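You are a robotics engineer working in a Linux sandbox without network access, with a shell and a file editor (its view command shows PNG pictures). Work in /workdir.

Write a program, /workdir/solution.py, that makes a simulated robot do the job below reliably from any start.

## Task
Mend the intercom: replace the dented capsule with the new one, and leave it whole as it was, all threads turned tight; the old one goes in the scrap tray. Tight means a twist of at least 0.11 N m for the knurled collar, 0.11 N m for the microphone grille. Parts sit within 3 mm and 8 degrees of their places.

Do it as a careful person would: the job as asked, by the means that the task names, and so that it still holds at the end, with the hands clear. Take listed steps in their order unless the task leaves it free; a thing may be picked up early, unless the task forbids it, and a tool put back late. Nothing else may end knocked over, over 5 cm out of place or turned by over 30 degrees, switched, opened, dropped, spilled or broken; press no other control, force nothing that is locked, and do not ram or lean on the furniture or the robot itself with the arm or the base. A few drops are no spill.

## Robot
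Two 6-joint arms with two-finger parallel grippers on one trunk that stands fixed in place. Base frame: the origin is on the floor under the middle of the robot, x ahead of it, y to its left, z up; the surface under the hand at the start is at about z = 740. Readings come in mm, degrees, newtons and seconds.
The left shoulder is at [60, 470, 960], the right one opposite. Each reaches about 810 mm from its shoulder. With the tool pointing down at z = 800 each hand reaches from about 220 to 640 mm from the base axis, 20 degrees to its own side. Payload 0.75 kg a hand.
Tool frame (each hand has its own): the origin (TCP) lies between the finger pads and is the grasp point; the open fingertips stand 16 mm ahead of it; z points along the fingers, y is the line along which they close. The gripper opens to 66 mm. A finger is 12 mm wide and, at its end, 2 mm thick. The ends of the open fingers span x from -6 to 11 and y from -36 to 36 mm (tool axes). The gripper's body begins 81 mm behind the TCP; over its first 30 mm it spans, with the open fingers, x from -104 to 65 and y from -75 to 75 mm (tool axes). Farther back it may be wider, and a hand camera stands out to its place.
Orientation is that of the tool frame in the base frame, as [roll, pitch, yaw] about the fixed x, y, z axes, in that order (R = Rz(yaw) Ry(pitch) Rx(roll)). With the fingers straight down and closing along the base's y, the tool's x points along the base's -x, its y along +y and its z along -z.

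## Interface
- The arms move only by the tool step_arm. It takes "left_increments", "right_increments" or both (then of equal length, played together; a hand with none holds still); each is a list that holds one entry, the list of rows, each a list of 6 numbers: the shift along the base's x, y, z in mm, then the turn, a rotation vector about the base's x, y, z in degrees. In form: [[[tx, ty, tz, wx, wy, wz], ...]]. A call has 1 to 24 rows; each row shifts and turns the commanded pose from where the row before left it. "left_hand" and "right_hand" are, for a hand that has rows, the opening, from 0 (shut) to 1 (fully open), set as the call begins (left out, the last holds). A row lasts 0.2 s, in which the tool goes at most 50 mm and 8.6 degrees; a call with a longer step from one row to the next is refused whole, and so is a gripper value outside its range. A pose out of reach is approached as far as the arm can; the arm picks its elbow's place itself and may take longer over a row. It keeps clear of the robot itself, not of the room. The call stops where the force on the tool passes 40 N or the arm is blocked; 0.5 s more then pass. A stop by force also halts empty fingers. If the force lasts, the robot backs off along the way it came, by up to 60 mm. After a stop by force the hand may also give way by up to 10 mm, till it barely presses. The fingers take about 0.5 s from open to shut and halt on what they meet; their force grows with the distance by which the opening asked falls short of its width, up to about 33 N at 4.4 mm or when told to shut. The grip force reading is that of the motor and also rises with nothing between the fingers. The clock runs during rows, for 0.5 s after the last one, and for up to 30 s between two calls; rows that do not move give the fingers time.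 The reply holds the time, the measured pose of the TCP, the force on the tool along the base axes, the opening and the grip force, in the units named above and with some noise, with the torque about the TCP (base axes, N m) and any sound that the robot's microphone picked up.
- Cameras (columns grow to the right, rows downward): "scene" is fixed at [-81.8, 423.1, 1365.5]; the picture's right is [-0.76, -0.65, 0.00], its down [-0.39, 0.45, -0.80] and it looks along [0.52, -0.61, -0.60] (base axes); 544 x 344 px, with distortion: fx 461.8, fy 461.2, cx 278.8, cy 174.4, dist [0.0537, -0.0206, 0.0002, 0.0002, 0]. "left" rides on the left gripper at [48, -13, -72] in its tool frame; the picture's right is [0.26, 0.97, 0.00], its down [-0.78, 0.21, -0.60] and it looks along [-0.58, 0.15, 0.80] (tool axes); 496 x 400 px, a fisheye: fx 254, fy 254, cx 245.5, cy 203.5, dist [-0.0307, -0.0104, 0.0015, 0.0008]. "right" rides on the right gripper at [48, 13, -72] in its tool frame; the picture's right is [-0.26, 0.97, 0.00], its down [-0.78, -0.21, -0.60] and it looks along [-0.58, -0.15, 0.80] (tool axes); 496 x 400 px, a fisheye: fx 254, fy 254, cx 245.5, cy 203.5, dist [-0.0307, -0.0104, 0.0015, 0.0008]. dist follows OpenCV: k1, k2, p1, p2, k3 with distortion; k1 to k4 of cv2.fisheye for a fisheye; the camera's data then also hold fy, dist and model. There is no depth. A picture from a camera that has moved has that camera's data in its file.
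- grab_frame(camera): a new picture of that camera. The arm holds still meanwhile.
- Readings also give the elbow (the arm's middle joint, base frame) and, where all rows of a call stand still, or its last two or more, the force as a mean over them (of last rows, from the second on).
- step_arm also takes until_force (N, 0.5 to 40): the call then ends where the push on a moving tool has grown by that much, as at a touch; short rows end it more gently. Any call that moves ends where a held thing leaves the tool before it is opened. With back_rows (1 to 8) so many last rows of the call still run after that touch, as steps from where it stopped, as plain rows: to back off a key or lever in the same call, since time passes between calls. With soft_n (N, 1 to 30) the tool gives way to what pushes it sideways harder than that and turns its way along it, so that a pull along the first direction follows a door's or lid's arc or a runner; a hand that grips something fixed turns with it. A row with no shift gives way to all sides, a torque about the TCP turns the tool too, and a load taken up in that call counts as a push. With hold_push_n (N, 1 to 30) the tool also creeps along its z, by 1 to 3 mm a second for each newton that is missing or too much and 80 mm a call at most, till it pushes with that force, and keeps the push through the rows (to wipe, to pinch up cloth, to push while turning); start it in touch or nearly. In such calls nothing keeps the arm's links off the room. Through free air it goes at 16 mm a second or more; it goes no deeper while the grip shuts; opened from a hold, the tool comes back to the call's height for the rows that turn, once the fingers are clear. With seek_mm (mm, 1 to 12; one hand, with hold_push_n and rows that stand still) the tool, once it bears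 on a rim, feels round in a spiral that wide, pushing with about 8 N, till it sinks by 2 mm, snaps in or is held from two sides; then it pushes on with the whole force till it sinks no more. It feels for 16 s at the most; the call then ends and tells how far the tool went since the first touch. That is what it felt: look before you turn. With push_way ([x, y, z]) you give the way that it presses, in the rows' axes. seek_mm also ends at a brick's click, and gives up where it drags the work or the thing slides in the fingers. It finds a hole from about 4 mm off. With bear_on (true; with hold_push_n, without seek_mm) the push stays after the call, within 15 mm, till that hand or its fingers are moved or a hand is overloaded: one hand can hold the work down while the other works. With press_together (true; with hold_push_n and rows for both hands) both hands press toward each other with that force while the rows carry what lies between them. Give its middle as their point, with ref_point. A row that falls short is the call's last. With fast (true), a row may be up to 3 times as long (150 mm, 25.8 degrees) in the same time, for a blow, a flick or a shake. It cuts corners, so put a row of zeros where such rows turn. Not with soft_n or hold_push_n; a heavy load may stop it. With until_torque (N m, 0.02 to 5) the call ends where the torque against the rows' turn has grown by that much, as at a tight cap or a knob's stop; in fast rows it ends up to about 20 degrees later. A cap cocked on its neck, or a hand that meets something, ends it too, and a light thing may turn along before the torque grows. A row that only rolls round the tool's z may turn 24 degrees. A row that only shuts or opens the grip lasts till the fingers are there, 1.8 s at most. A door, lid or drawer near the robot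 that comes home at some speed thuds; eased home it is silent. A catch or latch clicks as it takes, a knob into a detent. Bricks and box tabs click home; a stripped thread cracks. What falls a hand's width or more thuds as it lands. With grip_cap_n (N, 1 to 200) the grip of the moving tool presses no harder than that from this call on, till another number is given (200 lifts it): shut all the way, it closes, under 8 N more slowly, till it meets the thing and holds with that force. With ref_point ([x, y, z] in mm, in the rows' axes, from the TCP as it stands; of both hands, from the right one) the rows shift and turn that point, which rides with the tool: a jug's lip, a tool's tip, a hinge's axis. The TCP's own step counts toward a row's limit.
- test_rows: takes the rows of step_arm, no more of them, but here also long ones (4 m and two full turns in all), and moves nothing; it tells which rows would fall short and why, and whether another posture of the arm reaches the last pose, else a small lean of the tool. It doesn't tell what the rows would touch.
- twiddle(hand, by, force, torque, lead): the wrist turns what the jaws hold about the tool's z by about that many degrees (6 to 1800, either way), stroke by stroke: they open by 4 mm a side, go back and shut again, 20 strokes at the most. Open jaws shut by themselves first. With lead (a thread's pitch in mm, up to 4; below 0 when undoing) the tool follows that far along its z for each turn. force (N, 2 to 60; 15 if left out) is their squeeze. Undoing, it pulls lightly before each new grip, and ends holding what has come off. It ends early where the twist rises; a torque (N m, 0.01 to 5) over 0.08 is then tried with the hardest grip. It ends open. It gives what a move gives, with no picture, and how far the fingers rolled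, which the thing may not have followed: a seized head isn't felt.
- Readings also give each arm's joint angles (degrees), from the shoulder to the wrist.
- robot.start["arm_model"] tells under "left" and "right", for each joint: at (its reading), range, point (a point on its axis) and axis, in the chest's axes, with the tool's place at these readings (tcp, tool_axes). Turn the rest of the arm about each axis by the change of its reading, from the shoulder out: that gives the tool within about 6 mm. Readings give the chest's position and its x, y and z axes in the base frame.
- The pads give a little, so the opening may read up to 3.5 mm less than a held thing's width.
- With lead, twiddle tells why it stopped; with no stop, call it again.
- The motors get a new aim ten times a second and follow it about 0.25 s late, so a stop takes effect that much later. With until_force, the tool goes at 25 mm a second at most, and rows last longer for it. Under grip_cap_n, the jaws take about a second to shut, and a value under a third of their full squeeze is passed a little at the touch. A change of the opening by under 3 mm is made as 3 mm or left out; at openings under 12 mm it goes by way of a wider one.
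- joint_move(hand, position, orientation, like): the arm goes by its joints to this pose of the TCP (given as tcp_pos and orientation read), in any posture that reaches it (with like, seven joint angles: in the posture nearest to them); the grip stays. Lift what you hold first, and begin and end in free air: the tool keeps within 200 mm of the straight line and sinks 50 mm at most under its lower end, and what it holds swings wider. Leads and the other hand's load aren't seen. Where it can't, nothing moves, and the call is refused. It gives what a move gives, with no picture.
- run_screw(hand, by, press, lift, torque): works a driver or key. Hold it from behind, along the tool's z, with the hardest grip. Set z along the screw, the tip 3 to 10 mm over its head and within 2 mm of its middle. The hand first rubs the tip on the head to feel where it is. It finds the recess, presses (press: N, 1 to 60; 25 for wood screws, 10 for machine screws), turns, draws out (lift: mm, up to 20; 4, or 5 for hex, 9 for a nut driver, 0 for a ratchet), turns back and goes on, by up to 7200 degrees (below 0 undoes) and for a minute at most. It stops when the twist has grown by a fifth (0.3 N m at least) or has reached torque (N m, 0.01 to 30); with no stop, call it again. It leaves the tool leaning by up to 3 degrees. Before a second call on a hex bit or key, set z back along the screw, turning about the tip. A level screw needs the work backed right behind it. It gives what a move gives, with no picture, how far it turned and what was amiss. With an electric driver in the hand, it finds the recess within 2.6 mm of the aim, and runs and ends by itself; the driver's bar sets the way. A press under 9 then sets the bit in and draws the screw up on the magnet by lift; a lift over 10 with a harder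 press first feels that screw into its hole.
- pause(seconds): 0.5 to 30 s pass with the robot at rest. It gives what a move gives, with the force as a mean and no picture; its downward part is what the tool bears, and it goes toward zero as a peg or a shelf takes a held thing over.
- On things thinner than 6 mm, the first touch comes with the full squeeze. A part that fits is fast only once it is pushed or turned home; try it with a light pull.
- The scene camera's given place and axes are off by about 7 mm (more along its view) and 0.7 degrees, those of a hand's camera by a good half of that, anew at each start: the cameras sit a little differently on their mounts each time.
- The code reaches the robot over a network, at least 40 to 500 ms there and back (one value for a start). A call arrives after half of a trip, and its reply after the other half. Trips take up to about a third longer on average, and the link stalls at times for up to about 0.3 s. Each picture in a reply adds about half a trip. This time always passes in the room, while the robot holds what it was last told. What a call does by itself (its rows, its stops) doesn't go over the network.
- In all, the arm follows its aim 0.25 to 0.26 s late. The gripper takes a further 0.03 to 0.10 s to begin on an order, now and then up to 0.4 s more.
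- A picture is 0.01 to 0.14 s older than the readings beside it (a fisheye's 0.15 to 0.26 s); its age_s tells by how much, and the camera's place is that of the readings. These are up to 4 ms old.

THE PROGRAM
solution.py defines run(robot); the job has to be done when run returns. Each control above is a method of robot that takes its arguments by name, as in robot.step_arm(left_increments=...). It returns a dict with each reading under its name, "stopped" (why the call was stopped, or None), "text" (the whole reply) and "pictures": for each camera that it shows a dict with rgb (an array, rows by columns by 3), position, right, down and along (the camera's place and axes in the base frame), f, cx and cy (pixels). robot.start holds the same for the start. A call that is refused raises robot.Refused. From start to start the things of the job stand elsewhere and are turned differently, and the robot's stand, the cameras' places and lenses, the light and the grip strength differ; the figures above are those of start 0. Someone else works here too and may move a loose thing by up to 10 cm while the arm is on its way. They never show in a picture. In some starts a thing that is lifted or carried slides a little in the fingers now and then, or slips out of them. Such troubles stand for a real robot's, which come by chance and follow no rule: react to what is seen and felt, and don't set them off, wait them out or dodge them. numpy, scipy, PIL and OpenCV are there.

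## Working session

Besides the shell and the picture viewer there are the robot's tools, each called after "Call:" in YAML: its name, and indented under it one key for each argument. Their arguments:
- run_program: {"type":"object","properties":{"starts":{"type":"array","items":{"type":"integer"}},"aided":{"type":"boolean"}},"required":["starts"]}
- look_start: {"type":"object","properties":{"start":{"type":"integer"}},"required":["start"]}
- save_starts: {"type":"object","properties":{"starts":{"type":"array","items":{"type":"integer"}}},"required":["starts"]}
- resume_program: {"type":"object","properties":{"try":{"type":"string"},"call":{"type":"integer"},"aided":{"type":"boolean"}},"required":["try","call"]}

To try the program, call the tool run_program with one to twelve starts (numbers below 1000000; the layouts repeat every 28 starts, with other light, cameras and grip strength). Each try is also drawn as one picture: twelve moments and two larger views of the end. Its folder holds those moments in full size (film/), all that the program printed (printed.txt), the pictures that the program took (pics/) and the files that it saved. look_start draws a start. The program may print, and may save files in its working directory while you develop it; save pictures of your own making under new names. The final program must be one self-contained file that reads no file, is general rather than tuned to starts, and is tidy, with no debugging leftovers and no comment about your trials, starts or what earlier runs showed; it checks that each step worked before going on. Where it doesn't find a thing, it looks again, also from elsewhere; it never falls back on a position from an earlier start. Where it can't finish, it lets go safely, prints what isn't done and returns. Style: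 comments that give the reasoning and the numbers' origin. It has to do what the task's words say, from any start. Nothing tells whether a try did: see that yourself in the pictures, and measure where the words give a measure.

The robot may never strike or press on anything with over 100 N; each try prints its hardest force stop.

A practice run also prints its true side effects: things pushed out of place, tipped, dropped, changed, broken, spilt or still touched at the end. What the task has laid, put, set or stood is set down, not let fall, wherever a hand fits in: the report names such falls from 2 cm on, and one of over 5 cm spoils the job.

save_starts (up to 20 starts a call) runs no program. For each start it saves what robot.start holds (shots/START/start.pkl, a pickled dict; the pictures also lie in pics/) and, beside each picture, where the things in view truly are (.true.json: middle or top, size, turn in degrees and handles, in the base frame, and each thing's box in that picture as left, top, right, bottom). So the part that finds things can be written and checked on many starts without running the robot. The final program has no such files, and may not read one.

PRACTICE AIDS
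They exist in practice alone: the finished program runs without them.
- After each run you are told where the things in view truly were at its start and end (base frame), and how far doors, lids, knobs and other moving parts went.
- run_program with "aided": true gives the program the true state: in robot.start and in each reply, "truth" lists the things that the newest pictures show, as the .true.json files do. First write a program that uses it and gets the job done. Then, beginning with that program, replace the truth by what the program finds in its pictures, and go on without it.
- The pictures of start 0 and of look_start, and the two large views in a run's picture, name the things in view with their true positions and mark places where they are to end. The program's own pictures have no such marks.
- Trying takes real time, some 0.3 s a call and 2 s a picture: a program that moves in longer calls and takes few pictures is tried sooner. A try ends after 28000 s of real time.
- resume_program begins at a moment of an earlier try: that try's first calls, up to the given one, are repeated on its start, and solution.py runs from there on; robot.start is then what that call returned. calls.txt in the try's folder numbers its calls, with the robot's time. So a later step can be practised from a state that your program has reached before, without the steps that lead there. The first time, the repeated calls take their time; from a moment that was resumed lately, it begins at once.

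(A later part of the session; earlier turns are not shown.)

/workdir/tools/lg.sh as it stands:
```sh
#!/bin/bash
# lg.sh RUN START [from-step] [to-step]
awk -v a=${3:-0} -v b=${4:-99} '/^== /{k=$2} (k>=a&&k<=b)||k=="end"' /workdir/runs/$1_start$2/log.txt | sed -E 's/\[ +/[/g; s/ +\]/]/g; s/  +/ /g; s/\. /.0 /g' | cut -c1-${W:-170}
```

Call:
run_program:
  starts: [117,121,131,135,145,149,159,163,152,155,157,153]
  aided: true

```text
start 117: the program ran to its end; ended at 1665 s after 1144 calls; force stops 0; side effects: none; picture: runs/075_start117/film.png
truly, at the start (base frame, mm): intercom microphone middle [362.0, -67.0, 778.0], turned -66.0 degrees; new capsule middle [533.0, -323.0, 752.0], turned 55.0 degrees; microphone grille middle [362.0, -67.0, 831.0], turned -66.0 degrees; scrap tray top [428.0, 132.0, 744.0], turned -100.0 degrees; scrap tray middle [428.0, 132.0, 751.0], turned -100.0 degrees; capsule board middle [458.0, -310.0, 748.0], turned -95.0 degrees; intercom leaflet middle [647.0, -157.0, 873.0], turned -91.0 degrees
truly, at the end (base frame, mm): intercom microphone middle [360.0, -68.0, 778.0], turned -63.0 degrees; microphone grille middle [360.0, -68.0, 831.0], turned -5.0 degrees; dented capsule middle [429.0, 133.0, 759.0], turned -3.0 degrees; scrap tray top [428.0, 132.0, 744.0], turned -100.0 degrees; scrap tray middle [428.0, 132.0, 751.0], turned -100.0 degrees; t-shirt middle [598.0, 355.0, 751.0], its own corners (two of the hem, then the upper outer ends) [[755.0, 400.0, 749.0], [755.0, 308.0, 750.0], [653.0, 255.0, 750.0], [653.0, 456.0, 750.0]], the middle of its top edge [781.0, 355.0, 742.0], 29% lying open; intercom leaflet middle [647.0, -157.0, 873.0], turned -91.0 degrees; capsule board middle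 [458.0, -310.0, 748.0], turned -95.0 degrees
1144 done 1144 1663

start 121: the program ran to its end; ended at 1429 s after 880 calls; force stops 0; side effects: none; picture: runs/075_start121/film.png
truly, at the start (base frame, mm): intercom microphone middle [382.0, -130.0, 778.0], turned -64.0 degrees; new capsule middle [387.0, -344.0, 752.0], turned 82.0 degrees; microphone grille middle [382.0, -130.0, 831.0], turned -64.0 degrees; scrap tray top [462.0, 66.0, 744.0], turned -89.0 degrees; scrap tray middle [462.0, 66.0, 751.0], turned -89.0 degrees; capsule board middle [460.0, -360.0, 748.0], turned -90.0 degrees; intercom leaflet middle [661.0, -214.0, 873.0], turned -95.0 degrees; t-shirt middle [598.0, 305.0, 751.0], its own corners (two of the hem, then the upper outer ends) [[755.0, 350.0, 749.0], [755.0, 258.0, 750.0], [653.0, 205.0, 750.0], [653.0, 406.0, 750.0]], the middle of its top edge [781.0, 305.0, 742.0], 29% lying open
truly, at the end (base frame, mm): intercom microphone middle [380.0, -130.0, 778.0], turned -61.0 degrees; new capsule middle [380.0, -130.0, 825.0], turned -69.0 degrees; microphone grille middle [380.0, -130.0, 831.0], turned 19.0 degrees; dented capsule middle [449.0, 55.0, 756.0], turned -38.0 degrees; scrap tray top [462.0, 66.0, 744.0], turned -89.0 degrees; scrap tray middle [462.0, 66.0, 751.0], turned -89.0 degrees; t-shirt middle [598.0, 305.0, 751.0], its own corners (two of the hem, then the upper outer ends) [[755.0, 350.0, 749.0], [755.0, 258.0, 750.0], [653.0, 205.0, 750.0], [653.0, 406.0, 750.0]], the middle of its top edge [781.0, 305.0, 742.0], 29% lying open; intercom leaflet middle [661.0, -214.0, 873.0], turned -95.0 degrees; capsule board middle [460.0, -360.0, 748.0], turned -90.0 degrees
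880 done 880 1427

start 131: the program ran to its end; ended at 1410 s after 1038 calls; force stops 0; side effects: none; picture: runs/075_start131/film.png
truly, at the start (base frame, mm): intercom microphone middle [325.0, -155.0, 778.0], turned -40.0 degrees; new capsule middle [483.0, -286.0, 752.0], turned 176.0 degrees; microphone grille middle [325.0, -155.0, 831.0], turned -40.0 degrees; scrap tray top [443.0, 75.0, 744.0], turned -72.0 degrees; scrap tray middle [443.0, 75.0, 751.0], turned -72.0 degrees; capsule board middle [435.0, -344.0, 748.0], turned -123.0 degrees; intercom leaflet middle [661.0, -201.0, 873.0], turned -99.0 degrees
truly, at the end (base frame, mm): intercom microphone middle [320.0, -157.0, 778.0], turned -32.0 degrees; new capsule middle [320.0, -157.0, 825.0], turned 133.0 degrees; microphone grille middle [320.0, -157.0, 831.0], turned 24.0 degrees; dented capsule middle [434.0, 55.0, 756.0], turned -59.0 degrees; scrap tray top [444.0, 77.0, 744.0], turned -72.0 degrees; scrap tray middle [444.0, 77.0, 751.0], turned -72.0 degrees; t-shirt middle [598.0, 305.0, 751.0], its own corners (two of the hem, then the upper outer ends) [[755.0, 351.0, 749.0], [755.0, 259.0, 750.0], [653.0, 205.0, 750.0], [653.0, 406.0, 750.0]], the middle of its top edge [781.0, 305.0, 742.0], 29% lying open; intercom leaflet middle [661.0, -201.0, 873.0], turned -99.0 degrees; capsule board middle [435.0, -344.0, 748.0], turned -123.0 degrees
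1038 done 1038 1408

start 135: the program ran to its end; ended at 1603 s after 1033 calls; force stops 0; side effects: none; picture: runs/075_start135/film.png
truly, at the start (base frame, mm): intercom microphone middle [460.0, -42.0, 778.0], turned -112.0 degrees; new capsule middle [435.0, -236.0, 763.0], turned -37.0 degrees; microphone grille middle [460.0, -42.0, 831.0], turned -112.0 degrees; scrap tray top [472.0, 158.0, 744.0], turned -107.0 degrees; capsule board middle [419.0, -265.0, 748.0], turned -78.0 degrees; scrap tray middle [472.0, 158.0, 751.0], turned -107.0 degrees; intercom leaflet middle [663.0, -25.0, 873.0], turned -92.0 degrees
truly, at the end (base frame, mm): intercom microphone middle [459.0, -53.0, 778.0], turned -114.0 degrees; microphone grille middle [459.0, -53.0, 831.0], turned -12.0 degrees; dented capsule middle [469.0, 161.0, 759.0], turned -62.0 degrees; scrap tray top [472.0, 158.0, 744.0], turned -107.0 degrees; scrap tray middle [472.0, 158.0, 751.0], turned -107.0 degrees; intercom leaflet middle [663.0, -25.0, 873.0], turned -92.0 degrees; t-shirt middle [598.0, 405.0, 751.0], its own corners (two of the hem, then the upper outer ends) [[755.0, 451.0, 749.0], [755.0, 359.0, 750.0], [653.0, 305.0, 750.0], [653.0, 506.0, 750.0]], the middle of its top edge [781.0, 405.0, 742.0], 29% lying open; capsule board middle [419.0, -265.0, 748.0], turned -79.0 degrees
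1033 done 1033 1601

start 145: the program ran to its end; ended at 1440 s after 1095 calls; force stops 0; side effects: none; picture: runs/075_start145/film.png
truly, at the start (base frame, mm): intercom microphone middle [362.0, -67.0, 778.0], turned -66.0 degrees; new capsule middle [533.0, -323.0, 752.0], turned 55.0 degrees; microphone grille middle [362.0, -67.0, 831.0], turned -66.0 degrees; scrap tray top [428.0, 132.0, 744.0], turned -100.0 degrees; scrap tray middle [428.0, 132.0, 751.0], turned -100.0 degrees; capsule board middle [458.0, -310.0, 748.0], turned -95.0 degrees; intercom leaflet middle [647.0, -157.0, 873.0], turned -91.0 degrees
truly, at the end (base frame, mm): intercom microphone middle [361.0, -67.0, 778.0], turned -65.0 degrees; microphone grille middle [361.0, -67.0, 831.0], turned -2.0 degrees; dented capsule middle [427.0, 135.0, 759.0], turned 24.0 degrees; scrap tray top [428.0, 132.0, 744.0], turned -100.0 degrees; scrap tray middle [428.0, 132.0, 751.0], turned -100.0 degrees; t-shirt middle [598.0, 355.0, 751.0], its own corners (two of the hem, then the upper outer ends) [[755.0, 400.0, 749.0], [755.0, 308.0, 750.0], [653.0, 255.0, 750.0], [653.0, 456.0, 750.0]], the middle of its top edge [781.0, 355.0, 742.0], 29% lying open; intercom leaflet middle [647.0, -157.0, 873.0], turned -91.0 degrees; capsule board middle [458.0, -310.0, 748.0], turned -95.0 degrees
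1095 done 1095 1439

start 149: the program ran to its end; ended at 1550 s after 1026 calls; force stops 0; side effects: none; picture: runs/075_start149/film.png
truly, at the start (base frame, mm): intercom microphone middle [382.0, -130.0, 778.0], turned -64.0 degrees; new capsule middle [387.0, -344.0, 752.0], turned 82.0 degrees; microphone grille middle [382.0, -130.0, 831.0], turned -64.0 degrees; scrap tray top [462.0, 66.0, 744.0], turned -89.0 degrees; scrap tray middle [462.0, 66.0, 751.0], turned -89.0 degrees; capsule board middle [460.0, -360.0, 748.0], turned -90.0 degrees; intercom leaflet middle [661.0, -214.0, 873.0], turned -95.0 degrees; t-shirt middle [598.0, 305.0, 751.0], its own corners (two of the hem, then the upper outer ends) [[755.0, 351.0, 749.0], [755.0, 259.0, 750.0], [653.0, 205.0, 750.0], [653.0, 406.0, 750.0]], the middle of its top edge [781.0, 305.0, 742.0], 29% lying open
truly, at the end (base frame, mm): intercom microphone middle [381.0, -131.0, 778.0], turned -64.0 degrees; new capsule middle [381.0, -131.0, 825.0], turned -60.0 degrees; microphone grille middle [381.0, -131.0, 831.0], turned 2.0 degrees; dented capsule middle [444.0, 58.0, 756.0], turned 159.0 degrees; scrap tray top [462.0, 66.0, 744.0], turned -89.0 degrees; scrap tray middle [462.0, 66.0, 751.0], turned -89.0 degrees; t-shirt middle [598.0, 305.0, 751.0], its own corners (two of the hem, then the upper outer ends) [[755.0, 351.0, 749.0], [755.0, 259.0, 750.0], [653.0, 205.0, 750.0], [653.0, 406.0, 750.0]], the middle of its top edge [781.0, 305.0, 742.0], 29% lying open; intercom leaflet middle [661.0, -214.0, 873.0], turned -95.0 degrees; capsule board middle [460.0, -360.0, 748.0], turned -90.0 degrees
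1026 done 1026 1548

start 159: the program ran to its end; ended at 1728 s after 998 calls; force stops 0; side effects: none; picture: runs/075_start159/film.png
truly, at the start (base frame, mm): intercom microphone middle [325.0, -155.0, 778.0], turned -40.0 degrees; new capsule middle [483.0, -286.0, 752.0], turned 176.0 degrees; microphone grille middle [325.0, -155.0, 831.0], turned -40.0 degrees; scrap tray top [443.0, 75.0, 744.0], turned -72.0 degrees; scrap tray middle [443.0, 75.0, 751.0], turned -72.0 degrees; capsule board middle [435.0, -344.0, 748.0], turned -123.0 degrees; intercom leaflet middle [661.0, -201.0, 873.0], turned -99.0 degrees; t-shirt middle [598.0, 305.0, 751.0], its own corners (two of the hem, then the upper outer ends) [[755.0, 351.0, 749.0], [755.0, 259.0, 750.0], [653.0, 205.0, 750.0], [653.0, 406.0, 750.0]], the middle of its top edge [781.0, 305.0, 742.0], 29% lying open
truly, at the end (base frame, mm): intercom microphone middle [326.0, -156.0, 778.0], turned -39.0 degrees; new capsule middle [326.0, -156.0, 825.0], turned 7.0 degrees; microphone grille middle [326.0, -156.0, 831.0], turned 20.0 degrees; dented capsule middle [437.0, 53.0, 756.0], turned -28.0 degrees; scrap tray top [443.0, 75.0, 744.0], turned -72.0 degrees; scrap tray middle [443.0, 75.0, 751.0], turned -72.0 degrees; t-shirt middle [598.0, 305.0, 751.0], its own corners (two of the hem, then the upper outer ends) [[755.0, 351.0, 749.0], [755.0, 259.0, 750.0], [653.0, 205.0, 750.0], [653.0, 406.0, 750.0]], the middle of its top edge [781.0, 305.0, 742.0], 29% lying open; intercom leaflet middle [661.0, -201.0, 873.0], turned -99.0 degrees; capsule board middle [435.0, -344.0, 748.0], turned -123.0 degrees
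501 Trying again, since the knurled collar is not where it was.
998 done 998 1725

start 163: the program ran to its end; ended at 1504 s after 1026 calls; force stops 0; side effects: none; picture: runs/075_start163/film.png
truly, at the start (base frame, mm): intercom microphone middle [460.0, -42.0, 778.0], turned -112.0 degrees; new capsule middle [435.0, -236.0, 763.0], turned -37.0 degrees; microphone grille middle [460.0, -42.0, 831.0], turned -112.0 degrees; scrap tray top [472.0, 158.0, 744.0], turned -107.0 degrees; capsule board middle [419.0, -265.0, 748.0], turned -78.0 degrees; scrap tray middle [472.0, 158.0, 751.0], turned -107.0 degrees; intercom leaflet middle [663.0, -25.0, 873.0], turned -92.0 degrees
truly, at the end (base frame, mm): intercom microphone middle [456.0, -47.0, 778.0], turned -112.0 degrees; microphone grille middle [456.0, -47.0, 831.0], turned -50.0 degrees; dented capsule middle [470.0, 159.0, 759.0], turned -16.0 degrees; scrap tray top [472.0, 158.0, 744.0], turned -107.0 degrees; scrap tray middle [472.0, 158.0, 751.0], turned -107.0 degrees; intercom leaflet middle [663.0, -25.0, 873.0], turned -92.0 degrees; t-shirt middle [598.0, 405.0, 751.0], its own corners (two of the hem, then the upper outer ends) [[755.0, 451.0, 749.0], [755.0, 359.0, 750.0], [653.0, 305.0, 750.0], [653.0, 506.0, 750.0]], the middle of its top edge [781.0, 405.0, 742.0], 29% lying open; capsule board middle [419.0, -265.0, 748.0], turned -79.0 degrees
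613 Trying again, since the pop filter is not where it was.
1026 done 1026 1502

start 152: the program ran to its end; ended at 1324 s after 951 calls; force stops 0; side effects: none; picture: runs/075_start152/film.png
truly, at the start (base frame, mm): intercom microphone middle [340.0, -56.0, 778.0], turned -65.0 degrees; new capsule middle [334.0, -243.0, 752.0], turned -36.0 degrees; microphone grille middle [340.0, -56.0, 831.0], turned -65.0 degrees; scrap tray top [559.0, 3.0, 744.0], turned -162.0 degrees; capsule board middle [269.0, -284.0, 748.0], turned -128.0 degrees; intercom leaflet middle [624.0, -246.0, 873.0], turned -139.0 degrees; scrap tray middle [559.0, 3.0, 751.0], turned -162.0 degrees
truly, at the end (base frame, mm): intercom microphone middle [332.0, -57.0, 778.0], turned -57.0 degrees; new capsule middle [332.0, -57.0, 825.0], turned 12.0 degrees; microphone grille middle [332.0, -57.0, 831.0], turned -3.0 degrees; dented capsule middle [534.0, -14.0, 756.0], turned -47.0 degrees; scrap tray top [558.0, 3.0, 744.0], turned -162.0 degrees; scrap tray middle [558.0, 3.0, 751.0], turned -162.0 degrees; intercom leaflet middle [624.0, -246.0, 873.0], turned -139.0 degrees; t-shirt middle [851.0, 76.0, 751.0], its own corners (two of the hem, then the upper outer ends) [[994.0, -3.0, 749.0], [929.0, -68.0, 750.0], [819.0, -34.0, 750.0], [961.0, 108.0, 750.0]], the middle of its top edge [980.0, -53.0, 742.0], 29% lying open; capsule board middle [269.0, -284.0, 748.0], turned -128.0 degrees
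951 done 951 1322

start 155: the program ran to its end; ended at 1453 s after 983 calls; force stops 0; side effects: none; picture: runs/075_start155/film.png
truly, at the start (base frame, mm): intercom microphone middle [345.0, -91.0, 778.0], turned -41.0 degrees; new capsule middle [384.0, -234.0, 752.0], turned -111.0 degrees; microphone grille middle [345.0, -91.0, 831.0], turned -41.0 degrees; scrap tray top [448.0, 155.0, 744.0], turned -119.0 degrees; scrap tray middle [448.0, 155.0, 751.0], turned -119.0 degrees; capsule board middle [458.0, -250.0, 748.0], turned -83.0 degrees; intercom leaflet middle [662.0, -98.0, 873.0], turned -95.0 degrees
truly, at the end (base frame, mm): intercom microphone middle [345.0, -94.0, 778.0], turned -39.0 degrees; microphone grille middle [345.0, -94.0, 831.0], turned -37.0 degrees; dented capsule middle [447.0, 155.0, 759.0], turned 23.0 degrees; scrap tray top [448.0, 155.0, 744.0], turned -119.0 degrees; scrap tray middle [448.0, 155.0, 751.0], turned -119.0 degrees; t-shirt middle [598.0, 405.0, 751.0], its own corners (two of the hem, then the upper outer ends) [[755.0, 450.0, 749.0], [755.0, 358.0, 750.0], [653.0, 305.0, 750.0], [653.0, 506.0, 750.0]], the middle of its top edge [781.0, 405.0, 742.0], 29% lying open; intercom leaflet middle [662.0, -98.0, 873.0], turned -95.0 degrees; capsule board middle [458.0, -250.0, 748.0], turned -83.0 degrees
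650 Trying again, since the grille is not where it was.
983 done 983 1452

start 157: the program ran to its end; ended at 1258 s after 880 calls; force stops 0; side effects: none; picture: runs/075_start157/film.png
truly, at the start (base frame, mm): intercom microphone middle [433.0, -110.0, 778.0], turned -147.0 degrees; new capsule middle [504.0, -258.0, 755.0], turned -46.0 degrees; microphone grille middle [433.0, -110.0, 831.0], turned -147.0 degrees; scrap tray top [437.0, 67.0, 744.0], turned -99.0 degrees; scrap tray middle [437.0, 67.0, 751.0], turned -99.0 degrees; capsule board middle [464.0, -304.0, 748.0], turned -104.0 degrees; intercom leaflet middle [672.0, -69.0, 873.0], turned -100.0 degrees; t-shirt middle [598.0, 355.0, 751.0], its own corners (two of the hem, then the upper outer ends) [[755.0, 400.0, 749.0], [755.0, 308.0, 750.0], [653.0, 255.0, 750.0], [653.0, 456.0, 750.0]], the middle of its top edge [781.0, 355.0, 742.0], 29% lying open
truly, at the end (base frame, mm): intercom microphone middle [431.0, -111.0, 778.0], turned -140.0 degrees; new capsule middle [431.0, -111.0, 825.0], turned -82.0 degrees; microphone grille middle [431.0, -111.0, 831.0], turned -88.0 degrees; dented capsule middle [415.0, 51.0, 756.0], turned 102.0 degrees; scrap tray top [437.0, 67.0, 744.0], turned -99.0 degrees; scrap tray middle [437.0, 67.0, 751.0], turned -99.0 degrees; intercom leaflet middle [672.0, -69.0, 873.0], turned -100.0 degrees; capsule board middle [464.0, -304.0, 748.0], turned -104.0 degrees; t-shirt middle [598.0, 355.0, 751.0], its own corners (two of the hem, then the upper outer ends) [[755.0, 400.0, 749.0], [755.0, 308.0, 750.0], [653.0, 255.0, 750.0], [653.0, 456.0, 750.0]], the middle of its top edge [781.0, 355.0, 742.0], 29% lying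 open
574 Trying again, since the pop filter is not where it was.
880 done 880 1256

start 153: the program ran to its end; ended at 1541 s after 1141 calls; force stops 0; side effects: none; picture: runs/075_start153/film.png
truly, at the start (base frame, mm): intercom microphone middle [337.0, -92.0, 778.0], turned -102.0 degrees; new capsule middle [520.0, -207.0, 752.0], turned -60.0 degrees; microphone grille middle [337.0, -92.0, 831.0], turned -102.0 degrees; scrap tray top [468.0, 167.0, 744.0], turned -62.0 degrees; capsule board middle [444.0, -246.0, 748.0], turned -89.0 degrees; scrap tray middle [468.0, 167.0, 751.0], turned -62.0 degrees; intercom leaflet middle [677.0, -54.0, 873.0], turned -96.0 degrees
truly, at the end (base frame, mm): intercom microphone middle [338.0, -93.0, 778.0], turned -102.0 degrees; microphone grille middle [338.0, -93.0, 831.0], turned -49.0 degrees; dented capsule middle [465.0, 171.0, 759.0], turned -162.0 degrees; scrap tray top [468.0, 167.0, 744.0], turned -62.0 degrees; scrap tray middle [468.0, 167.0, 751.0], turned -62.0 degrees; t-shirt middle [598.0, 405.0, 751.0], its own corners (two of the hem, then the upper outer ends) [[755.0, 450.0, 749.0], [755.0, 358.0, 750.0], [653.0, 305.0, 750.0], [653.0, 506.0, 750.0]], the middle of its top edge [781.0, 405.0, 742.0], 29% lying open; intercom leaflet middle [677.0, -54.0, 873.0], turned -96.0 degrees; capsule board middle [444.0, -246.0, 748.0], turned -89.0 degrees
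1141 done 1141 1539
```

```bash
cd /workdir; python3 tools/sm.py 075 | cut -c1-230; cat tools/hid.py | head -30; python3 tools/hid.py 075
```

```text
117 tray -1,1 z759; lift 11 11 12 11; short -1|23 ~16 0|2 -0|-1|1 -0; sit n0/.8 s3/.78 k1/.82 k1/.82 p0/.83 g0/.84 g0/.85; tw 51:25* 55:57*; snap 10
      >> 765 step_arm stopped in row 1 (right hand): the held thing left the tool; the commanded pose is now the measured one
121 tray 11,-13 z756; lift 13 11 11 14; short 3 ~-0|1|3 14 ~11 -1|-3|3 0; sit n-0/.82 s1/.75 k0/.91 k1/.84 p0/.95 g0/.86 g0/.87; tw 54:35* 55:74*; snap 14
      >> 599 step_arm stopped in row 1 (right hand): the held thing left the tool; the commanded pose is now the measured one
131 tray 18,-16 z756; lift 10 11 10 10; short -0|22 ~16 0|0 14 ~10 5 ~-1|-0|1 -0; sit n0/.79 s4/.7 k1/.84 k2/.77 p0/.89 g0/.87 g0/.85; tw 52:26* 54:27*; snap 18
      >> 749 step_arm stopped in row 1 (right hand): the held thing left the tool; the commanded pose is now the measured one
135 tray -2,-4 z759; lift 12 12 12 12; short 5 ~1|-0|2 14 ~7 -1|-1|2 0; sit n0/.72 s1/.73 k1/.85 k2/.83 p-0/.92 g0/.81 g0/.65; tw 54:34* 57:48*; snap 14
      >> 627 step_arm stopped in row 1 (right hand): the held thing left the tool; the commanded pose is now the measured one
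145 tray -3,-2 z759; lift 13 11 12 15; short 6 ~4 -0|22 ~17 0|3 -0|-1|-1 0; sit n0/.8 s0/.86 k4/.87 k2/.86 p0/.91 g0/.88 g0/.86; tw 56:31* 52:26*; snap 26
      >> 749 step_arm stopped in row 1 (right hand): the held thing left the tool; the commanded pose is now the measured one
149 tray 8,-18 z756; lift 13 11 10 12; short -1|0|2 13 ~7 0|-1|2 -1; sit n0/.8 s1/.73 k0/.85 k1/.85 p-0/.91 g0/.9 g0/.87; tw 54:30* 56:53*; snap 26
      >> 730 step_arm stopped in row 1 (right hand): the held thing left the tool; the commanded pose is now the measured one
152 tray 28,9 z756; lift 13 7 9 9; short 5 ~0|14 ~7 -0|0 -0|-1|1 -0; sit n-0/.76 s4/.64 k2/.85 k1/.79 p-0/.9 g0/.86 g0/.88; tw 54:40* 57:52*; snap 22
      >> 655 step_arm stopped in row 1 (right hand): the held thing left the tool; the commanded pose is now the measured one
153 tray -5,-1 z759; lift 14 4 10 9; short -0|1|18 ~10 0 14 ~8 -0|-0|3 1; sit n0/.81 s2/.78 k1/.82 k1/.77 p0/.81 g0/.87 g0/.89; tw 57:26* 53:26*; snap 22
      >> 770 step_arm stopped in row 1 (right hand): the held thing left the tool; the commanded pose is now the measured one
155 tray 0,-1 z759; lift 14 12 15 13; short -1|1|1 0|-1|2 -0; sit n0/.8 s-0/.74 k0/.86 k2/.81 p1/.85 g5/.21 g0/.86 g0/.87; tw 54:38* 57:49*; snap 18
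      >> 611 step_arm stopped in row 1 (right hand): the held thing left the tool; the commanded pose is now the measured one
      !! 650 Trying again, since the grille is not where it was.
157 tray 19,-19 z756; lift 12 5 12 10; short -1|-0|3 -0|-1|4 2 ~-1; sit n-0/.76 s5/.7 k4/.87 k2/.87 p-1/.44 p0/.96 g0/.86 g0/.87; tw 52:27* 54:26*; snap 22
      !! 574 Trying again, since the pop filter is not where it was.
      >> 628 step_arm stopped in row 1 (right hand): the held thing left the tool; the commanded pose is now the measured one
159 tray 19,-13 z756; lift 12 10 10 10; short 1|1|1 1|-1|2 1; sit n0/.76 s-0/.85 k13/.05 k0/.89 k2/.81 p1/.82 g0/.83 g0/.86; tw 56:30* 56:35*; snap 30
      !! 501 Trying again, since the knurled collar is not where it was.
      >> 736 step_arm stopped in row 1 (right hand): the held thing left the tool; the commanded pose is now the measured one
163 tray -0,-2 z759; lift 12 11 10 14; short 5 ~4 3 ~3 2 ~-3|21 ~12 -0|1 13 ~6 -0|-1|1 -0; sit n-1/.81 s1/.67 k1/.82 k0/.77 p-0/.24 p0/.9 g0/.86 g0/.88; tw 55:44* 54:34*; snap 18
      !! 613 Trying again, since the pop filter is not where it was.
      >> 660 step_arm stopped in row 1 (right hand): the held thing left the tool; the commanded pose is now the measured one
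"""last true pose of each part relative to the mic, from the views"""
import sys,glob,pickle,re,numpy as np
for d in sorted(glob.glob(f'/workdir/runs/{sys.argv[1]}_*')):
    last={}; first={}
    for f in sorted(glob.glob(d+'/*.view'),key=lambda f:int(re.search(r'(\d+)\.view',f)[1])):
        T={t['name']:t for t in pickle.load(open(f,'rb'))['truth'] or [] if 'centre' in t}
        m=T.get('intercom microphone')
        if not m: continue
        for k,t in T.items():
            if any(s in k for s in('ring','collar','filter','new cap','grille','dented')):
                r=np.array(t['centre'])-m['centre']
                if np.hypot(*r[:2])<6:
                    last[k]=(int(re.search(r'(\d+)\.view',f)[1]),r,t.get('tilt')); first.setdefault(k,last[k])
    print(d[-12:],' '.join(f"{k.split()[-1][:5]} {first[k][1][2]:.0f}>{v[1][0]:.0f},{v[1][1]:.0f},{v[1][2]:.0f} t{v[2]}" for k,v in sorted(last.items()) if 'dent' not in k))
075_start117 colla 40>0,0,40 t0 grill 53>0,0,53 t0 capsu 78>0,0,47 t0 filte 60>1,1,61 t0 ring 43>1,0,43 t0
075_start121 colla 40>0,0,40 t0 grill 53>0,0,53 t0 capsu 80>0,0,47 t0 filte 60>-1,0,60 t0 ring 43>-1,0,43 t0
075_start131 colla 40>0,0,40 t0 grill 53>0,0,53 t0 capsu 78>0,0,47 t0 filte 60>0,1,61 t0 ring 43>0,0,43 t0
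075_start135 colla 40>0,0,40 t0 grill 53>0,0,53 t0 capsu 79>0,0,47 t0 filte 60>1,0,60 t0 ring 43>1,0,43 t0
075_start145 colla 40>0,0,40 t0 grill 53>0,0,53 t0 capsu 79>0,0,47 t0 filte 60>1,1,60 t0 ring 43>1,0,43 t0
075_start149 colla 40>0,0,40 t0 grill 53>0,0,53 t0 capsu 77>0,0,47 t0 filte 60>0,-1,60 t0 ring 43>0,1,43 t0
075_start152 colla 40>0,0,40 t0 grill 53>0,0,53 t0 capsu 77>0,0,47 t0 filte 60>0,1,60 t0 ring 43>0,0,43 t0
075_start153 colla 40>0,0,40 t0 grill 53>0,0,53 t0 capsu 76>0,0,47 t0 filte 60>-1,-1,61 t0 ring 43>0,1,43 t0
075_start155 colla 40>0,0,40 t0 grill 53>0,0,53 t0 capsu 81>0,0,47 t0 filte 60>0,1,60 t0 ring 43>0,0,43 t0
075_start157 colla 40>0,0,40 t0 grill 53>0,0,53 t0 capsu 78>0,0,47 t0 filte 60>0,0,61 t0 ring 43>0,0,43 t0
075_start159 colla 40>0,0,40 t0 grill 53>0,0,53 t0 capsu 78>0,0,47 t0 filte 60>0,1,60 t0 ring 43>-1,-1,43 t0
075_start163 colla 40>0,0,40 t0 grill 53>0,0,53 t0 capsu 77>0,0,47 t0 filte 60>0,0,60 t0 ring 43>0,0,43 t0
```

```bash
cd /workdir; for s in 155 157 159 163; do echo "--- $s"; W=175 tools/lg.sh 075 $s | grep -B9 -A5 "^!! .*Trying" | cut -c1-175; done
```

```text
--- 155
 639 feel False 864.5->848.8 of 847.3 0.5/-2 0.7/3 -0.4/3 -0.2/2 0.1/3 0.5/3 1.0/3 1.6/4 1.5/5 lat [-0.3 0.8]
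 639 short -0.98
 lowered True sag [0.0, -0.03, -0.19, -0.09, 0.22, 0.14] [0.02, -0.01, -0.01, -0.02, 0.08, -0.15]
 642 let go pop fi [347.5 -91.2 826.8] [0.0 -0.1]
 644 see mic [347.1 -92.1 739.8] d [-0.5 0.1 -0.] tilt [-0.2 0.1] 0.83 0.85
 644 sit pop filter [-0.1 -0.2 0.8] 0.72 0.85
== 11 put on the grille call 644 t 974 [interco 346 -94 778 y-39 t0]
 choose of 84 cost 3+0 [320.5 -215.8 777.8] yaw -1 lean 0 side 0
 650 see grille [342.9 -217.7 742.7] d [22.3 -1.8 2.9] tilt [-0.0 0.] 0.18 0.28
!! 650 Trying again, since the grille is not where it was.
 658 see mic [347.1 -91.9 739.7] d [1.1 0.7 0.] tilt [0.0 1.1] 0.55 0.49
 658 sit grille [-0.3 -0.1 4.6] 0.16 0.21
 658 see mic [347.1 -91.9 739.9] d [-1.8 0.4 0.2] tilt [-0.2 0.1] 0.84 0.85
 667 inspect grille [320.5 -215.8 768.3] -> [305.3 -290.1 768.1] tilt 0 gap -0 0.86 [microph 302 -292 768 y-24 t0]
 672 inspect dented [468.8 -440.4 755.2] -> [473.4 -440.7 750.9] tilt 1 gap -4 0.91 [dented 470 -441 755 y-88 t0]
--- 157
 541 shut knurle [-0.1 0.0 22.6] w 34.8 p [431.8 -109.9 832.9] q [2.9 66.2 -161.9]
 542 push -14 False [431.6 -110.1 831.1] F [1.8 3.0 15.8]
 565 let go knurle [431.6 -110.0 808.1] [-0.7 -0.4]
 twist 52 2 5 2 2 4 3 2 4 2 0 3 4 -2 1 4 0 6 3 6 1 3 6 6 10 7 6 5 6 1 4 1 3 4 3 -2 7 0 7 0 3 0 2 5 4 2 8 13 17* 20 20* 30 27*
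 568 see mic [432.1 -109.6 742.5] d [0.5 0.2 0.4] tilt [0.0 -0.] 0.82 0.82
 568 sit knurled collar [-0.1 -0.1 1.5] 0.85 0.87
== 10 put on the pop filter call 568 t 822 [interco 433 -110 778 y-147 t0]
 choose of 84 cost 4+0 [351.9 -216.4 764.2] yaw -19 lean 0 side 0
 574 see pop fi [325.9 -195.5 741.8] d [-23.1 20.0 -0.4] tilt [0.0 -0.] 0.10 0.00
!! 574 Trying again, since the pop filter is not where it was.
 582 see mic [431.6 -109.9 741.4] d [-2.6 0.4 -0.1] tilt [-0.1 -1.9] 0.79 0.70
 582 sit pop filter [0.0 0.0 -0.9] 0.45 0.44
 582 see mic [431.7 -109.9 741.9] d [3.5 0.0 0.6] tilt [-0.1 0.1] 0.84 0.83
 591 inspect grille [319.4 -65.3 770.8] -> [319.2 -66.6 770.8] tilt 1 gap -0 0.87 [microph 321 -65 768 y30 t0]
 600 inspect pop fi [349.0 -215.5 753.] -> [326.5 -165.1 751.8] tilt 0 gap -1 1.00 [pop fil 327 -166 751 y152 t0]
--- 159
 488 short 1.06
 lowered True sag [0.1, 0.14, 0.05, 0.02, -0.02, -0.0] [0.11, -0.18, -0.05, 0.11, 0.01, 0.1]
 491 let go shock [325.3 -158.1 819.9] [-0.0 0.1]
 493 see mic [324.9 -158.4 740.8] d [-0.1 0.8 -0.] tilt [-0.1 0.2] 0.83 0.83
 493 sit shock ring [-0.1 0.1 -0.4] 0.73 0.85
== 9 put on the knurled collar call 493 t 892 [interco 326 -155 778 y-40 t0]
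 choose of 84 cost 0+0 [441.0 -109.8 764.1] yaw 43 lean 0 side 0
 499 see knurle [440.1 -110.3 740.5] d [-1.0 -0.5 -0.6] tilt [-0.0 -0.] 0.73 0.80
 501 see knurle [443.1 -104.6 744.] d [3.0 5.7 3.5] tilt [-0.0 0.] 0.19 0.00
!! 501 Trying again, since the knurled collar is not where it was.
 511 see mic [324.6 -158.2 740.3] d [0.3 -0.4 0.1] tilt [0.1 -0.5] 0.76 0.61
 511 sit knurled collar [0.2 0.0 12.8] 0.44 0.05
 511 see mic [324.7 -158.2 740.5] d [1.3 0.2 0.2] tilt [-0.1 0.3] 0.83 0.80
 516 inspect grille [411.4 -245.0 769.7] -> [411.5 -242.5 768.9] tilt 0 gap -1 0.80 [microph 412 -242 768 y-55 t0]
 522 inspect pop fi [380.5 -48.9 752.] -> [377.7 -52.1 751.2] tilt 1 gap -1 0.99 [pop fil 379 -48 751 y-37 t0]
--- 163
 573 shut knurle [-0.2 -0.0 23.4] w 34.6 p [433.9 -63.5 834.4] q [1.3 70.5 -159.5]
 574 push -14 False [434.0 -63.4 834.] F [1.3 2.0 16.1]
 604 let go knurle [434.0 -63.1 809.8] [0.0 -0.3]
 twist 55 7 6 6 6 8 8 5 9 6 6 3 4 1 -2 1 2 0 4 -2 4 1 5 -6 2 0 4 7 5 5 6 7 9 7 3 8 5 0 5 3 5 7 8 8 3 0 2 2 14 13* 26 24* 19 20* 47 44*
 607 see mic [434.8 -62.4 742.1] d [1.1 0.6 -0.7] tilt [0.1 0.1] 0.85 0.83
 607 sit knurled collar [-0.1 -0.1 0.2] 0.71 0.77
== 10 put on the pop filter call 607 t 904 [interco 436 -67 778 y-112 t0]
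 choose of 84 cost 5+0 [368.0 -173.0 764.5] yaw -31 lean 0 side 0
 613 see pop fi [393.6 -182.1 750.4] d [28.2 -10.7 7.9] tilt [-0.0 -0.] 0.13 0.00
!! 613 Trying again, since the pop filter is not where it was.
 621 see mic [434.3 -63.5 742.6] d [0.6 0.3 -0.] tilt [0.0 0.1] 0.77 0.62
 621 sit pop filter [-0.0 0.1 -0.1] 0.22 0.24
 621 see mic [434.3 -63.5 742.7] d [0.1 0.1 0.] tilt [-0.1 0.2] 0.84 0.81
 625 inspect grille [320.0 -50.2 771.] -> [320.6 -51.0 770.7] tilt 0 gap -0 0.86 [microph 323 -55 768 y99 t0]
 634 inspect pop fi [365.4 -171.4 753.3] -> none [pop fil 329 -117 751 y149 t0]
```

```bash
cd /workdir; cp -r dev dev_old9; cat dev/p10_view.py dev/p15_mount.py; head -5 runs/075_start117/calls.txt | cut -c1-300; ls runs/075_start117 | grep -v "view\|pkl"; ls runs/075_start117/pics | head -4; df -h /workdir | tail -1
```

```text
# ---------------------------------------------------------------- pictures

# Hue (degrees) and range of strength of each colour, measured in the plane of log(R/G) and log(B/G)
# with the grey mat as its origin. That takes out the light, the shadows and the camera's cast.
COLOURS = {'blue': (122, 0.22, 1), 'green': (-150, 0.22, 1), 'red': (-3, 0.7, 2), 'orange': (-37, 0.75, 2),
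           'brown': (-52, 0.5, 1), 'brass': (-74, 0.45, 1), 'yellow': (-80, 1.1, 2)}


class View:
    """A picture from a hand's fisheye camera. R and t place the camera in the frame that is worked in."""

    def __init__(self, picture, R, t, grey=0.):
        self.R, self.t = R, np.array(t, float)
        self.f = np.array([picture['f'], picture['fy']], float)
        self.c = np.array([picture['cx'], picture['cy']], float)
        self.k = np.asarray(picture['dist'], float)
        self.rgb = np.asarray(picture['rgb'], np.float32)
        self.smooth = cv2.GaussianBlur(self.rgb, (0, 0), 0.6)
        log = np.log(self.smooth + 6)
        tint = np.dstack([log[..., 0] - log[..., 1], log[..., 2] - log[..., 1], log.mean(2)])
        self.tint, self.maps, self.slopes = (tint - grey).astype(np.float32), {}, None
        # The lens's image circle ends about 255 px from the centre.
        v, u = np.indices(self.rgb.shape[:2])
        self.hidden = np.hypot(u - self.c[0], v - self.c[1]) > 250

    def bend(self, off):
        """The lens's radial factor, so many radians off its axis."""
        k, s = self.k, off * off
        return 1 + s * (k[0] + s * (k[1] + s * (k[2] + s * k[3])))

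    def project(self, points):
        p = (np.asarray(points, float) - self.t) @ self.R
        side = np.hypot(p[..., 0], p[..., 1]) + 1e-9
        off = np.arctan2(side, p[..., 2])
        return self.c + self.f * p[..., :2] * (off * self.bend(off) / side)[..., None]

    def rays(self, pixels):
        p = (np.asarray(pixels, float) - self.c) / self.f
        off = side = np.hypot(p[..., 0], p[..., 1]) + 1e-9
        for _ in range(8):
            off = side / self.bend(off)
        return np.concatenate([p * (np.sin(off) / side)[..., None], np.cos(off)[..., None]], -1) @ self.R.T

    def on_plane(self, pixels, point):
        """Where the pixels' rays meet the level plane through a point."""
        rays = self.rays(pixels)
        return self.t + rays * ((point[2] - self.t[2]) / rays[..., 2])[..., None]

    def shows(self, pixels, margin=3):
        """Which of the pixels lie in the picture, and not behind a finger."""
        h, w = self.hidden.shape
        u, v = np.moveaxis(np.round(np.clip(pixels, -1, [w, h])).astype(int), -1, 0)
        inside = (u >= margin) & (u < w - margin) & (v >= margin) & (v < h - margin)
        return inside & ~self.hidden[np.clip(v, 0, h - 1), np.clip(u, 0, w - 1)]

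    def sample(self, pixels, image=None):
        """The picture's colours at fractional pixels."""
        image = self.smooth if image is None else image
        listed = np.asarray(pixels, np.float32).reshape(-1, 2)
        # remap wants a block of under 32768 rows and columns, so the list is folded.
        block = np.concatenate([listed, np.zeros((-len(listed) % 256 or 256, 2), np.float32)]).reshape(-1, 256, 2)
        out = cv2.remap(image, block, None, cv2.INTER_LINEAR, borderMode=cv2.BORDER_REPLICATE)
        return out.reshape((-1,) + image.shape[2:])[:len(listed)].reshape(pixels.shape[:-1] + image.shape[2:])

    def likeness(self, colour):
        """A picture of how much each pixel has this colour, from 0 to 1."""
        if colour not in self.maps:
            u, v, light = np.moveaxis(self.tint, 2, 0)
            if colour == 'black':       # under a quarter of the mat's brightness, which no shadow reaches
                like = np.clip(2 * (-1.0 - light), 0, 1)
            elif colour == 'steel':     # has no colour of its own; it shows against the plain mat, but may mirror it
                like = (1 - 0.7 * self.mat()) * np.exp(-0.5 * (np.hypot(u, v) / 0.12) ** 2)
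            else:
                hue, low, high = COLOURS[colour]
                off = wrap(np.degrees(np.arctan2(v, u)) - hue)
                strong = np.interp(np.hypot(u, v), [low / 2, low, high, 1.3 * high], [0, 1, 1, 0])
                like = strong * np.exp(-0.5 * (off / 13) ** 2)
            self.maps[colour] = (like * ~self.hidden).astype(np.float32)
        return self.maps[colour]

    def mat(self):
        """The pixels that show the bare mat: the largest stretch of grey without an edge in it."""
        if 'mat' not in self.maps:
            tint = cv2.GaussianBlur(self.tint, (0, 0), 1.0)
            slope = np.sqrt(sum((cv2.Sobel(tint, cv2.CV_32F, *d, ksize=3) ** 2).sum(2) for d in ((1, 0), (0, 1)))) / 8
            u, v, light = np.moveaxis(tint, 2, 0)
            plain = (slope < 0.022) & (np.hypot(u, v) < 0.14) & (light > -1.3) & ~self.hidden
            # Grain leaves specks in the mat and gaps in faint edges; both are closed.
            plain = ndimage.binary_opening(ndimage.median_filter(plain, 3), np.ones((5, 5)))
            labels, _ = ndimage.label(plain)
            sizes = np.bincount(labels.ravel(), minlength=2)
            sizes[0] = 0
            self.maps['mat'] = (labels == sizes.argmax()) & plain
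        return self.maps['mat']

    def response(self, pixels, normals):
        """How strongly the picture changes along the normals at these pixels, from 0 to 1."""
        if self.slopes is None:
            soft = cv2.GaussianBlur(self.rgb, (0, 0), 1.0)
            gx, gy = (cv2.Sobel(soft, cv2.CV_32F, *d, ksize=3) / 4 / (np.linalg.norm(soft, axis=2, keepdims=True) + 40)
                      for d in ((1, 0), (0, 1)))
            tensor = np.stack([(gx * gx).sum(2), (gx * gy).sum(2), (gy * gy).sum(2)], -1)
            size = tensor[..., 0] + tensor[..., 2]
            # Doubled-angle form: an edge counts for its direction, and texture cancels out.
            self.slopes = (np.stack([tensor[..., 0] - tensor[..., 2], 2 * tensor[..., 1]], -1)
                           / (size + 0.07 ** 2)[..., None] * ~self.hidden[..., None]).astype(np.float32)
        slope = self.sample(pixels, self.slopes)
        x, y = normals[..., 0], normals[..., 1]
        return np.maximum(slope[..., 0] * (x * x - y * y) + slope[..., 1] * 2 * x * y, 0) ** 2

    def edges(self, pixels, normals, reach, sign=0):
        """Searches each normal for the clearest colour step; gives its offset (px) and contrast.

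        sign +1 takes only steps that brighten along the normal, -1 only those that darken.
        """
        steps = np.arange(-reach - 1.5, reach + 1.51, 0.5)
        along = normals[:, ::-1] * [1, -1]
        line = pixels[:, None] + steps[None, :, None] * normals[:, None]
        colour = sum(self.sample(line + k * along[:, None]) for k in (-1, 0, 1)) / 3
        step = colour[:, 4:] - colour[:, :-4]
        size = np.linalg.norm(step, axis=2)
        # Contrast is counted against the local brightness, so that edges in shadow count too.
        contrast = size / (np.linalg.norm(colour[:, 2:-2], axis=2) + 40) * (sign * step.sum(2) >= 0)
        offsets = steps[2:-2]
        peak = (size[:, 1:-1] >= size[:, :-2]) & (size[:, 1:-1] > size[:, 2:])
        score = np.sqrt(contrast[:, 1:-1]) * peak * np.exp(-0.5 * (offsets[1:-1] / (0.8 * reach)) ** 2)
        i, best = np.arange(len(pixels)), score.argmax(1) + 1
        before, here, after = size[i, best - 1], size[i, best], size[i, best + 1]
        fine = 0.25 * (before - after) / np.minimum(before - 2 * here + after, -1e-6)
        return offsets[best] + np.clip(fine, -0.5, 0.5), contrast[i, best] * (score.max(1) > 0)


# ---------------------------------------------------------------- the hand cameras

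OPEN = 66.      # between the open pads
TIP = 16.       # the fingertips stand this far ahead of the TCP
# The right camera's nominal place and axes in the tool frame; the left one is its mirror image.
MOUNT_AT = np.array([48.3, 12.9, -72.])
MOUNT_AXES = np.array([[-0.2559, -0.7758, -0.5768], [0.9667, -0.2052, -0.1528], [0.0002, -0.5967, 0.8025]])
# Three straight edges of each finger (back, end, pad) as the hand's own camera sees them, measured
# in its pictures: two points each, in tool axes, y counted outward from the pad. The finger on the
# camera's side comes first.
FINGER_EDGES = np.array([
    [[[8.16, 2.04, 15.11], [15.07, 17.0, -19.51]],
     [[6.75, -0.04, 15.93], [1.69, -0.14, 15.64]],
     [[-2.47, 0.06, 13.91], [-22.38, 5.5, -40.67]]],
    [[[8.14, 2.3, 14.75], [15.21, 16.83, -19.69]],
     [[6.77, -0.01, 15.9], [1.71, -0.12, 15.67]],
     [[-2.51, 0.12, 13.83], [-22.6, 5.9, -40.62]]]])


class Mount:
    """Where a hand's camera truly sits on its gripper; its own fingers serve as the gauge."""

    def __init__(self, hand):
        self.side = 1 if hand == 'right' else -1
        mirror = np.diag([1, self.side, 1])
        self.nominal = mirror @ squared(MOUNT_AXES) @ np.diag([self.side, 1, 1]), mirror @ MOUNT_AT
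        (self.R, self.t), self.grey = self.nominal, 0.

    def fingers(self, width):
        """The ends of the six finger edges at this opening."""
        ends = FINGER_EDGES.copy()
        ends[..., 1] = (ends[..., 1] + width / 2) * np.array([1, -1])[:, None, None] * self.side
        return ends

    def finger_lines(self, view, width):
        """Points on the finger edges, their pixels, and their normals toward the dark finger."""
        points, tangents = [], []
        for finger, ends in zip((self.side, -self.side), self.fingers(width)):
            for (a, b), count in zip(ends, (25, 6, 40)):
                points.append(a + (b - a) * np.linspace(0, 1, count)[:, None])
                tangents.append(np.tile(finger * unit(b - a), (count, 1)))
        points = np.concatenate(points)
        pixels = view.project(points)
        normals = unit(view.project(points + 0.1 * np.concatenate(tangents)) - pixels)[:, ::-1] * [1, -1]
        inward = np.tile(np.repeat([-1, 1, 1], (25, 6, 40)), 2)
        return points, pixels, normals * inward[:, None]

    def calibrate(self, picture):
        """Fits the mount to a picture of the open fingers, and takes the mat's grey from it."""
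        R, t = self.nominal
        view = View(picture, R, t)
        tints = view.tint[~view.hidden]     # the brighter half of the picture is nearly all mat
        self.grey = np.median(tints[tints[:, 2] > np.median(tints[:, 2])], 0)
        # A search over three times the mounts' scatter comes first, then a fit to the edges.
        points, _, normals = (a[::2] for a in self.finger_lines(view, OPEN))
        grid = np.stack(np.meshgrid(*[np.arange(-12., 13, step) for step in (1, 1, 2)]), -1).reshape(-1, 3)
        pixels, light = view.project(points - grid[:, None]), np.log(view.smooth.mean(2) + 10)
        darker = view.sample(pixels - 2.5 * normals, light) - view.sample(pixels + 2.5 * normals, light)
        error = np.r_[grid[np.clip(darker, -0.5, 0.5).mean(1).argmax()], 0, 0, 0]
        prior = 1 / np.r_[4, 4, 4, 0.3, 0.3, 0.3] ** 2      # the mounts' stated scatter, mm and degrees
        for reach in (5, 3, 2, 2):
            view.R, view.t = turn(error[3:]) @ R, t + error[:3]
            points, pixels, normals = self.finger_lines(view, OPEN)
            gap, contrast = view.edges(pixels, normals, reach, -1)
            moves = list(np.eye(3)) + [np.cross(a, points - view.t) * np.pi / 180 for a in np.eye(3)]
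            A = np.stack([((view.project(points - 0.05 * m) - pixels) * normals).sum(1) / 0.05 for m in moves], 1)
            weight, change = (contrast > 0.25) & view.shows(pixels), np.zeros(6)
            for scale in np.geomspace(0.5 * reach, 0.15 * reach, 5):
                w = 0.5 * weight / (1 + ((gap - A @ change) / scale) ** 2)
                change = np.linalg.solve(A.T @ (A * w[:, None]) + np.diag(prior), A.T @ (w * gap) - prior * error)
            error = error + change
        self.R, self.t = turn(error[3:]) @ R, t + error[:3]

    def view(self, picture, width):
        """The picture in tool axes, with the fingers blanked out."""
        view = View(picture, self.R, self.t, self.grey)
        mask = np.zeros(view.hidden.shape, np.uint8)
        for finger, (back, end, pad) in zip((self.side, -self.side), self.fingers(width)):
            y = finger * width / 2
            corners = np.array([[10, y, TIP], end[1], pad[0], pad[1] + 0.55 * (pad[1] - pad[0]),
                                [20, y + finger * 60, -70], [36, y + finger * 30, -45], back[1], back[0]])
            rim = np.concatenate([np.linspace(a, b, 8) for a, b in zip(corners, np.roll(corners, -1, 0))])
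            cv2.fillPoly(mask, [np.round(view.project(rim)).astype(np.int32)], 1)
        view.hidden = view.hidden | (cv2.dilate(mask, np.ones((5, 5), np.uint8)) > 0)
        return view


1 0.9 s joint_move
2 2.2 s step_arm
3 6.0 s step_arm
4 7.2 s joint_move
5 8.1 s step_arm
calls.txt
film
film.png
log.txt
pics
printed.txt
solution.py
000_left.json
000_left.png
000_right.json
000_right.png
/dev/vda        252G   68G   14G  84% /
```

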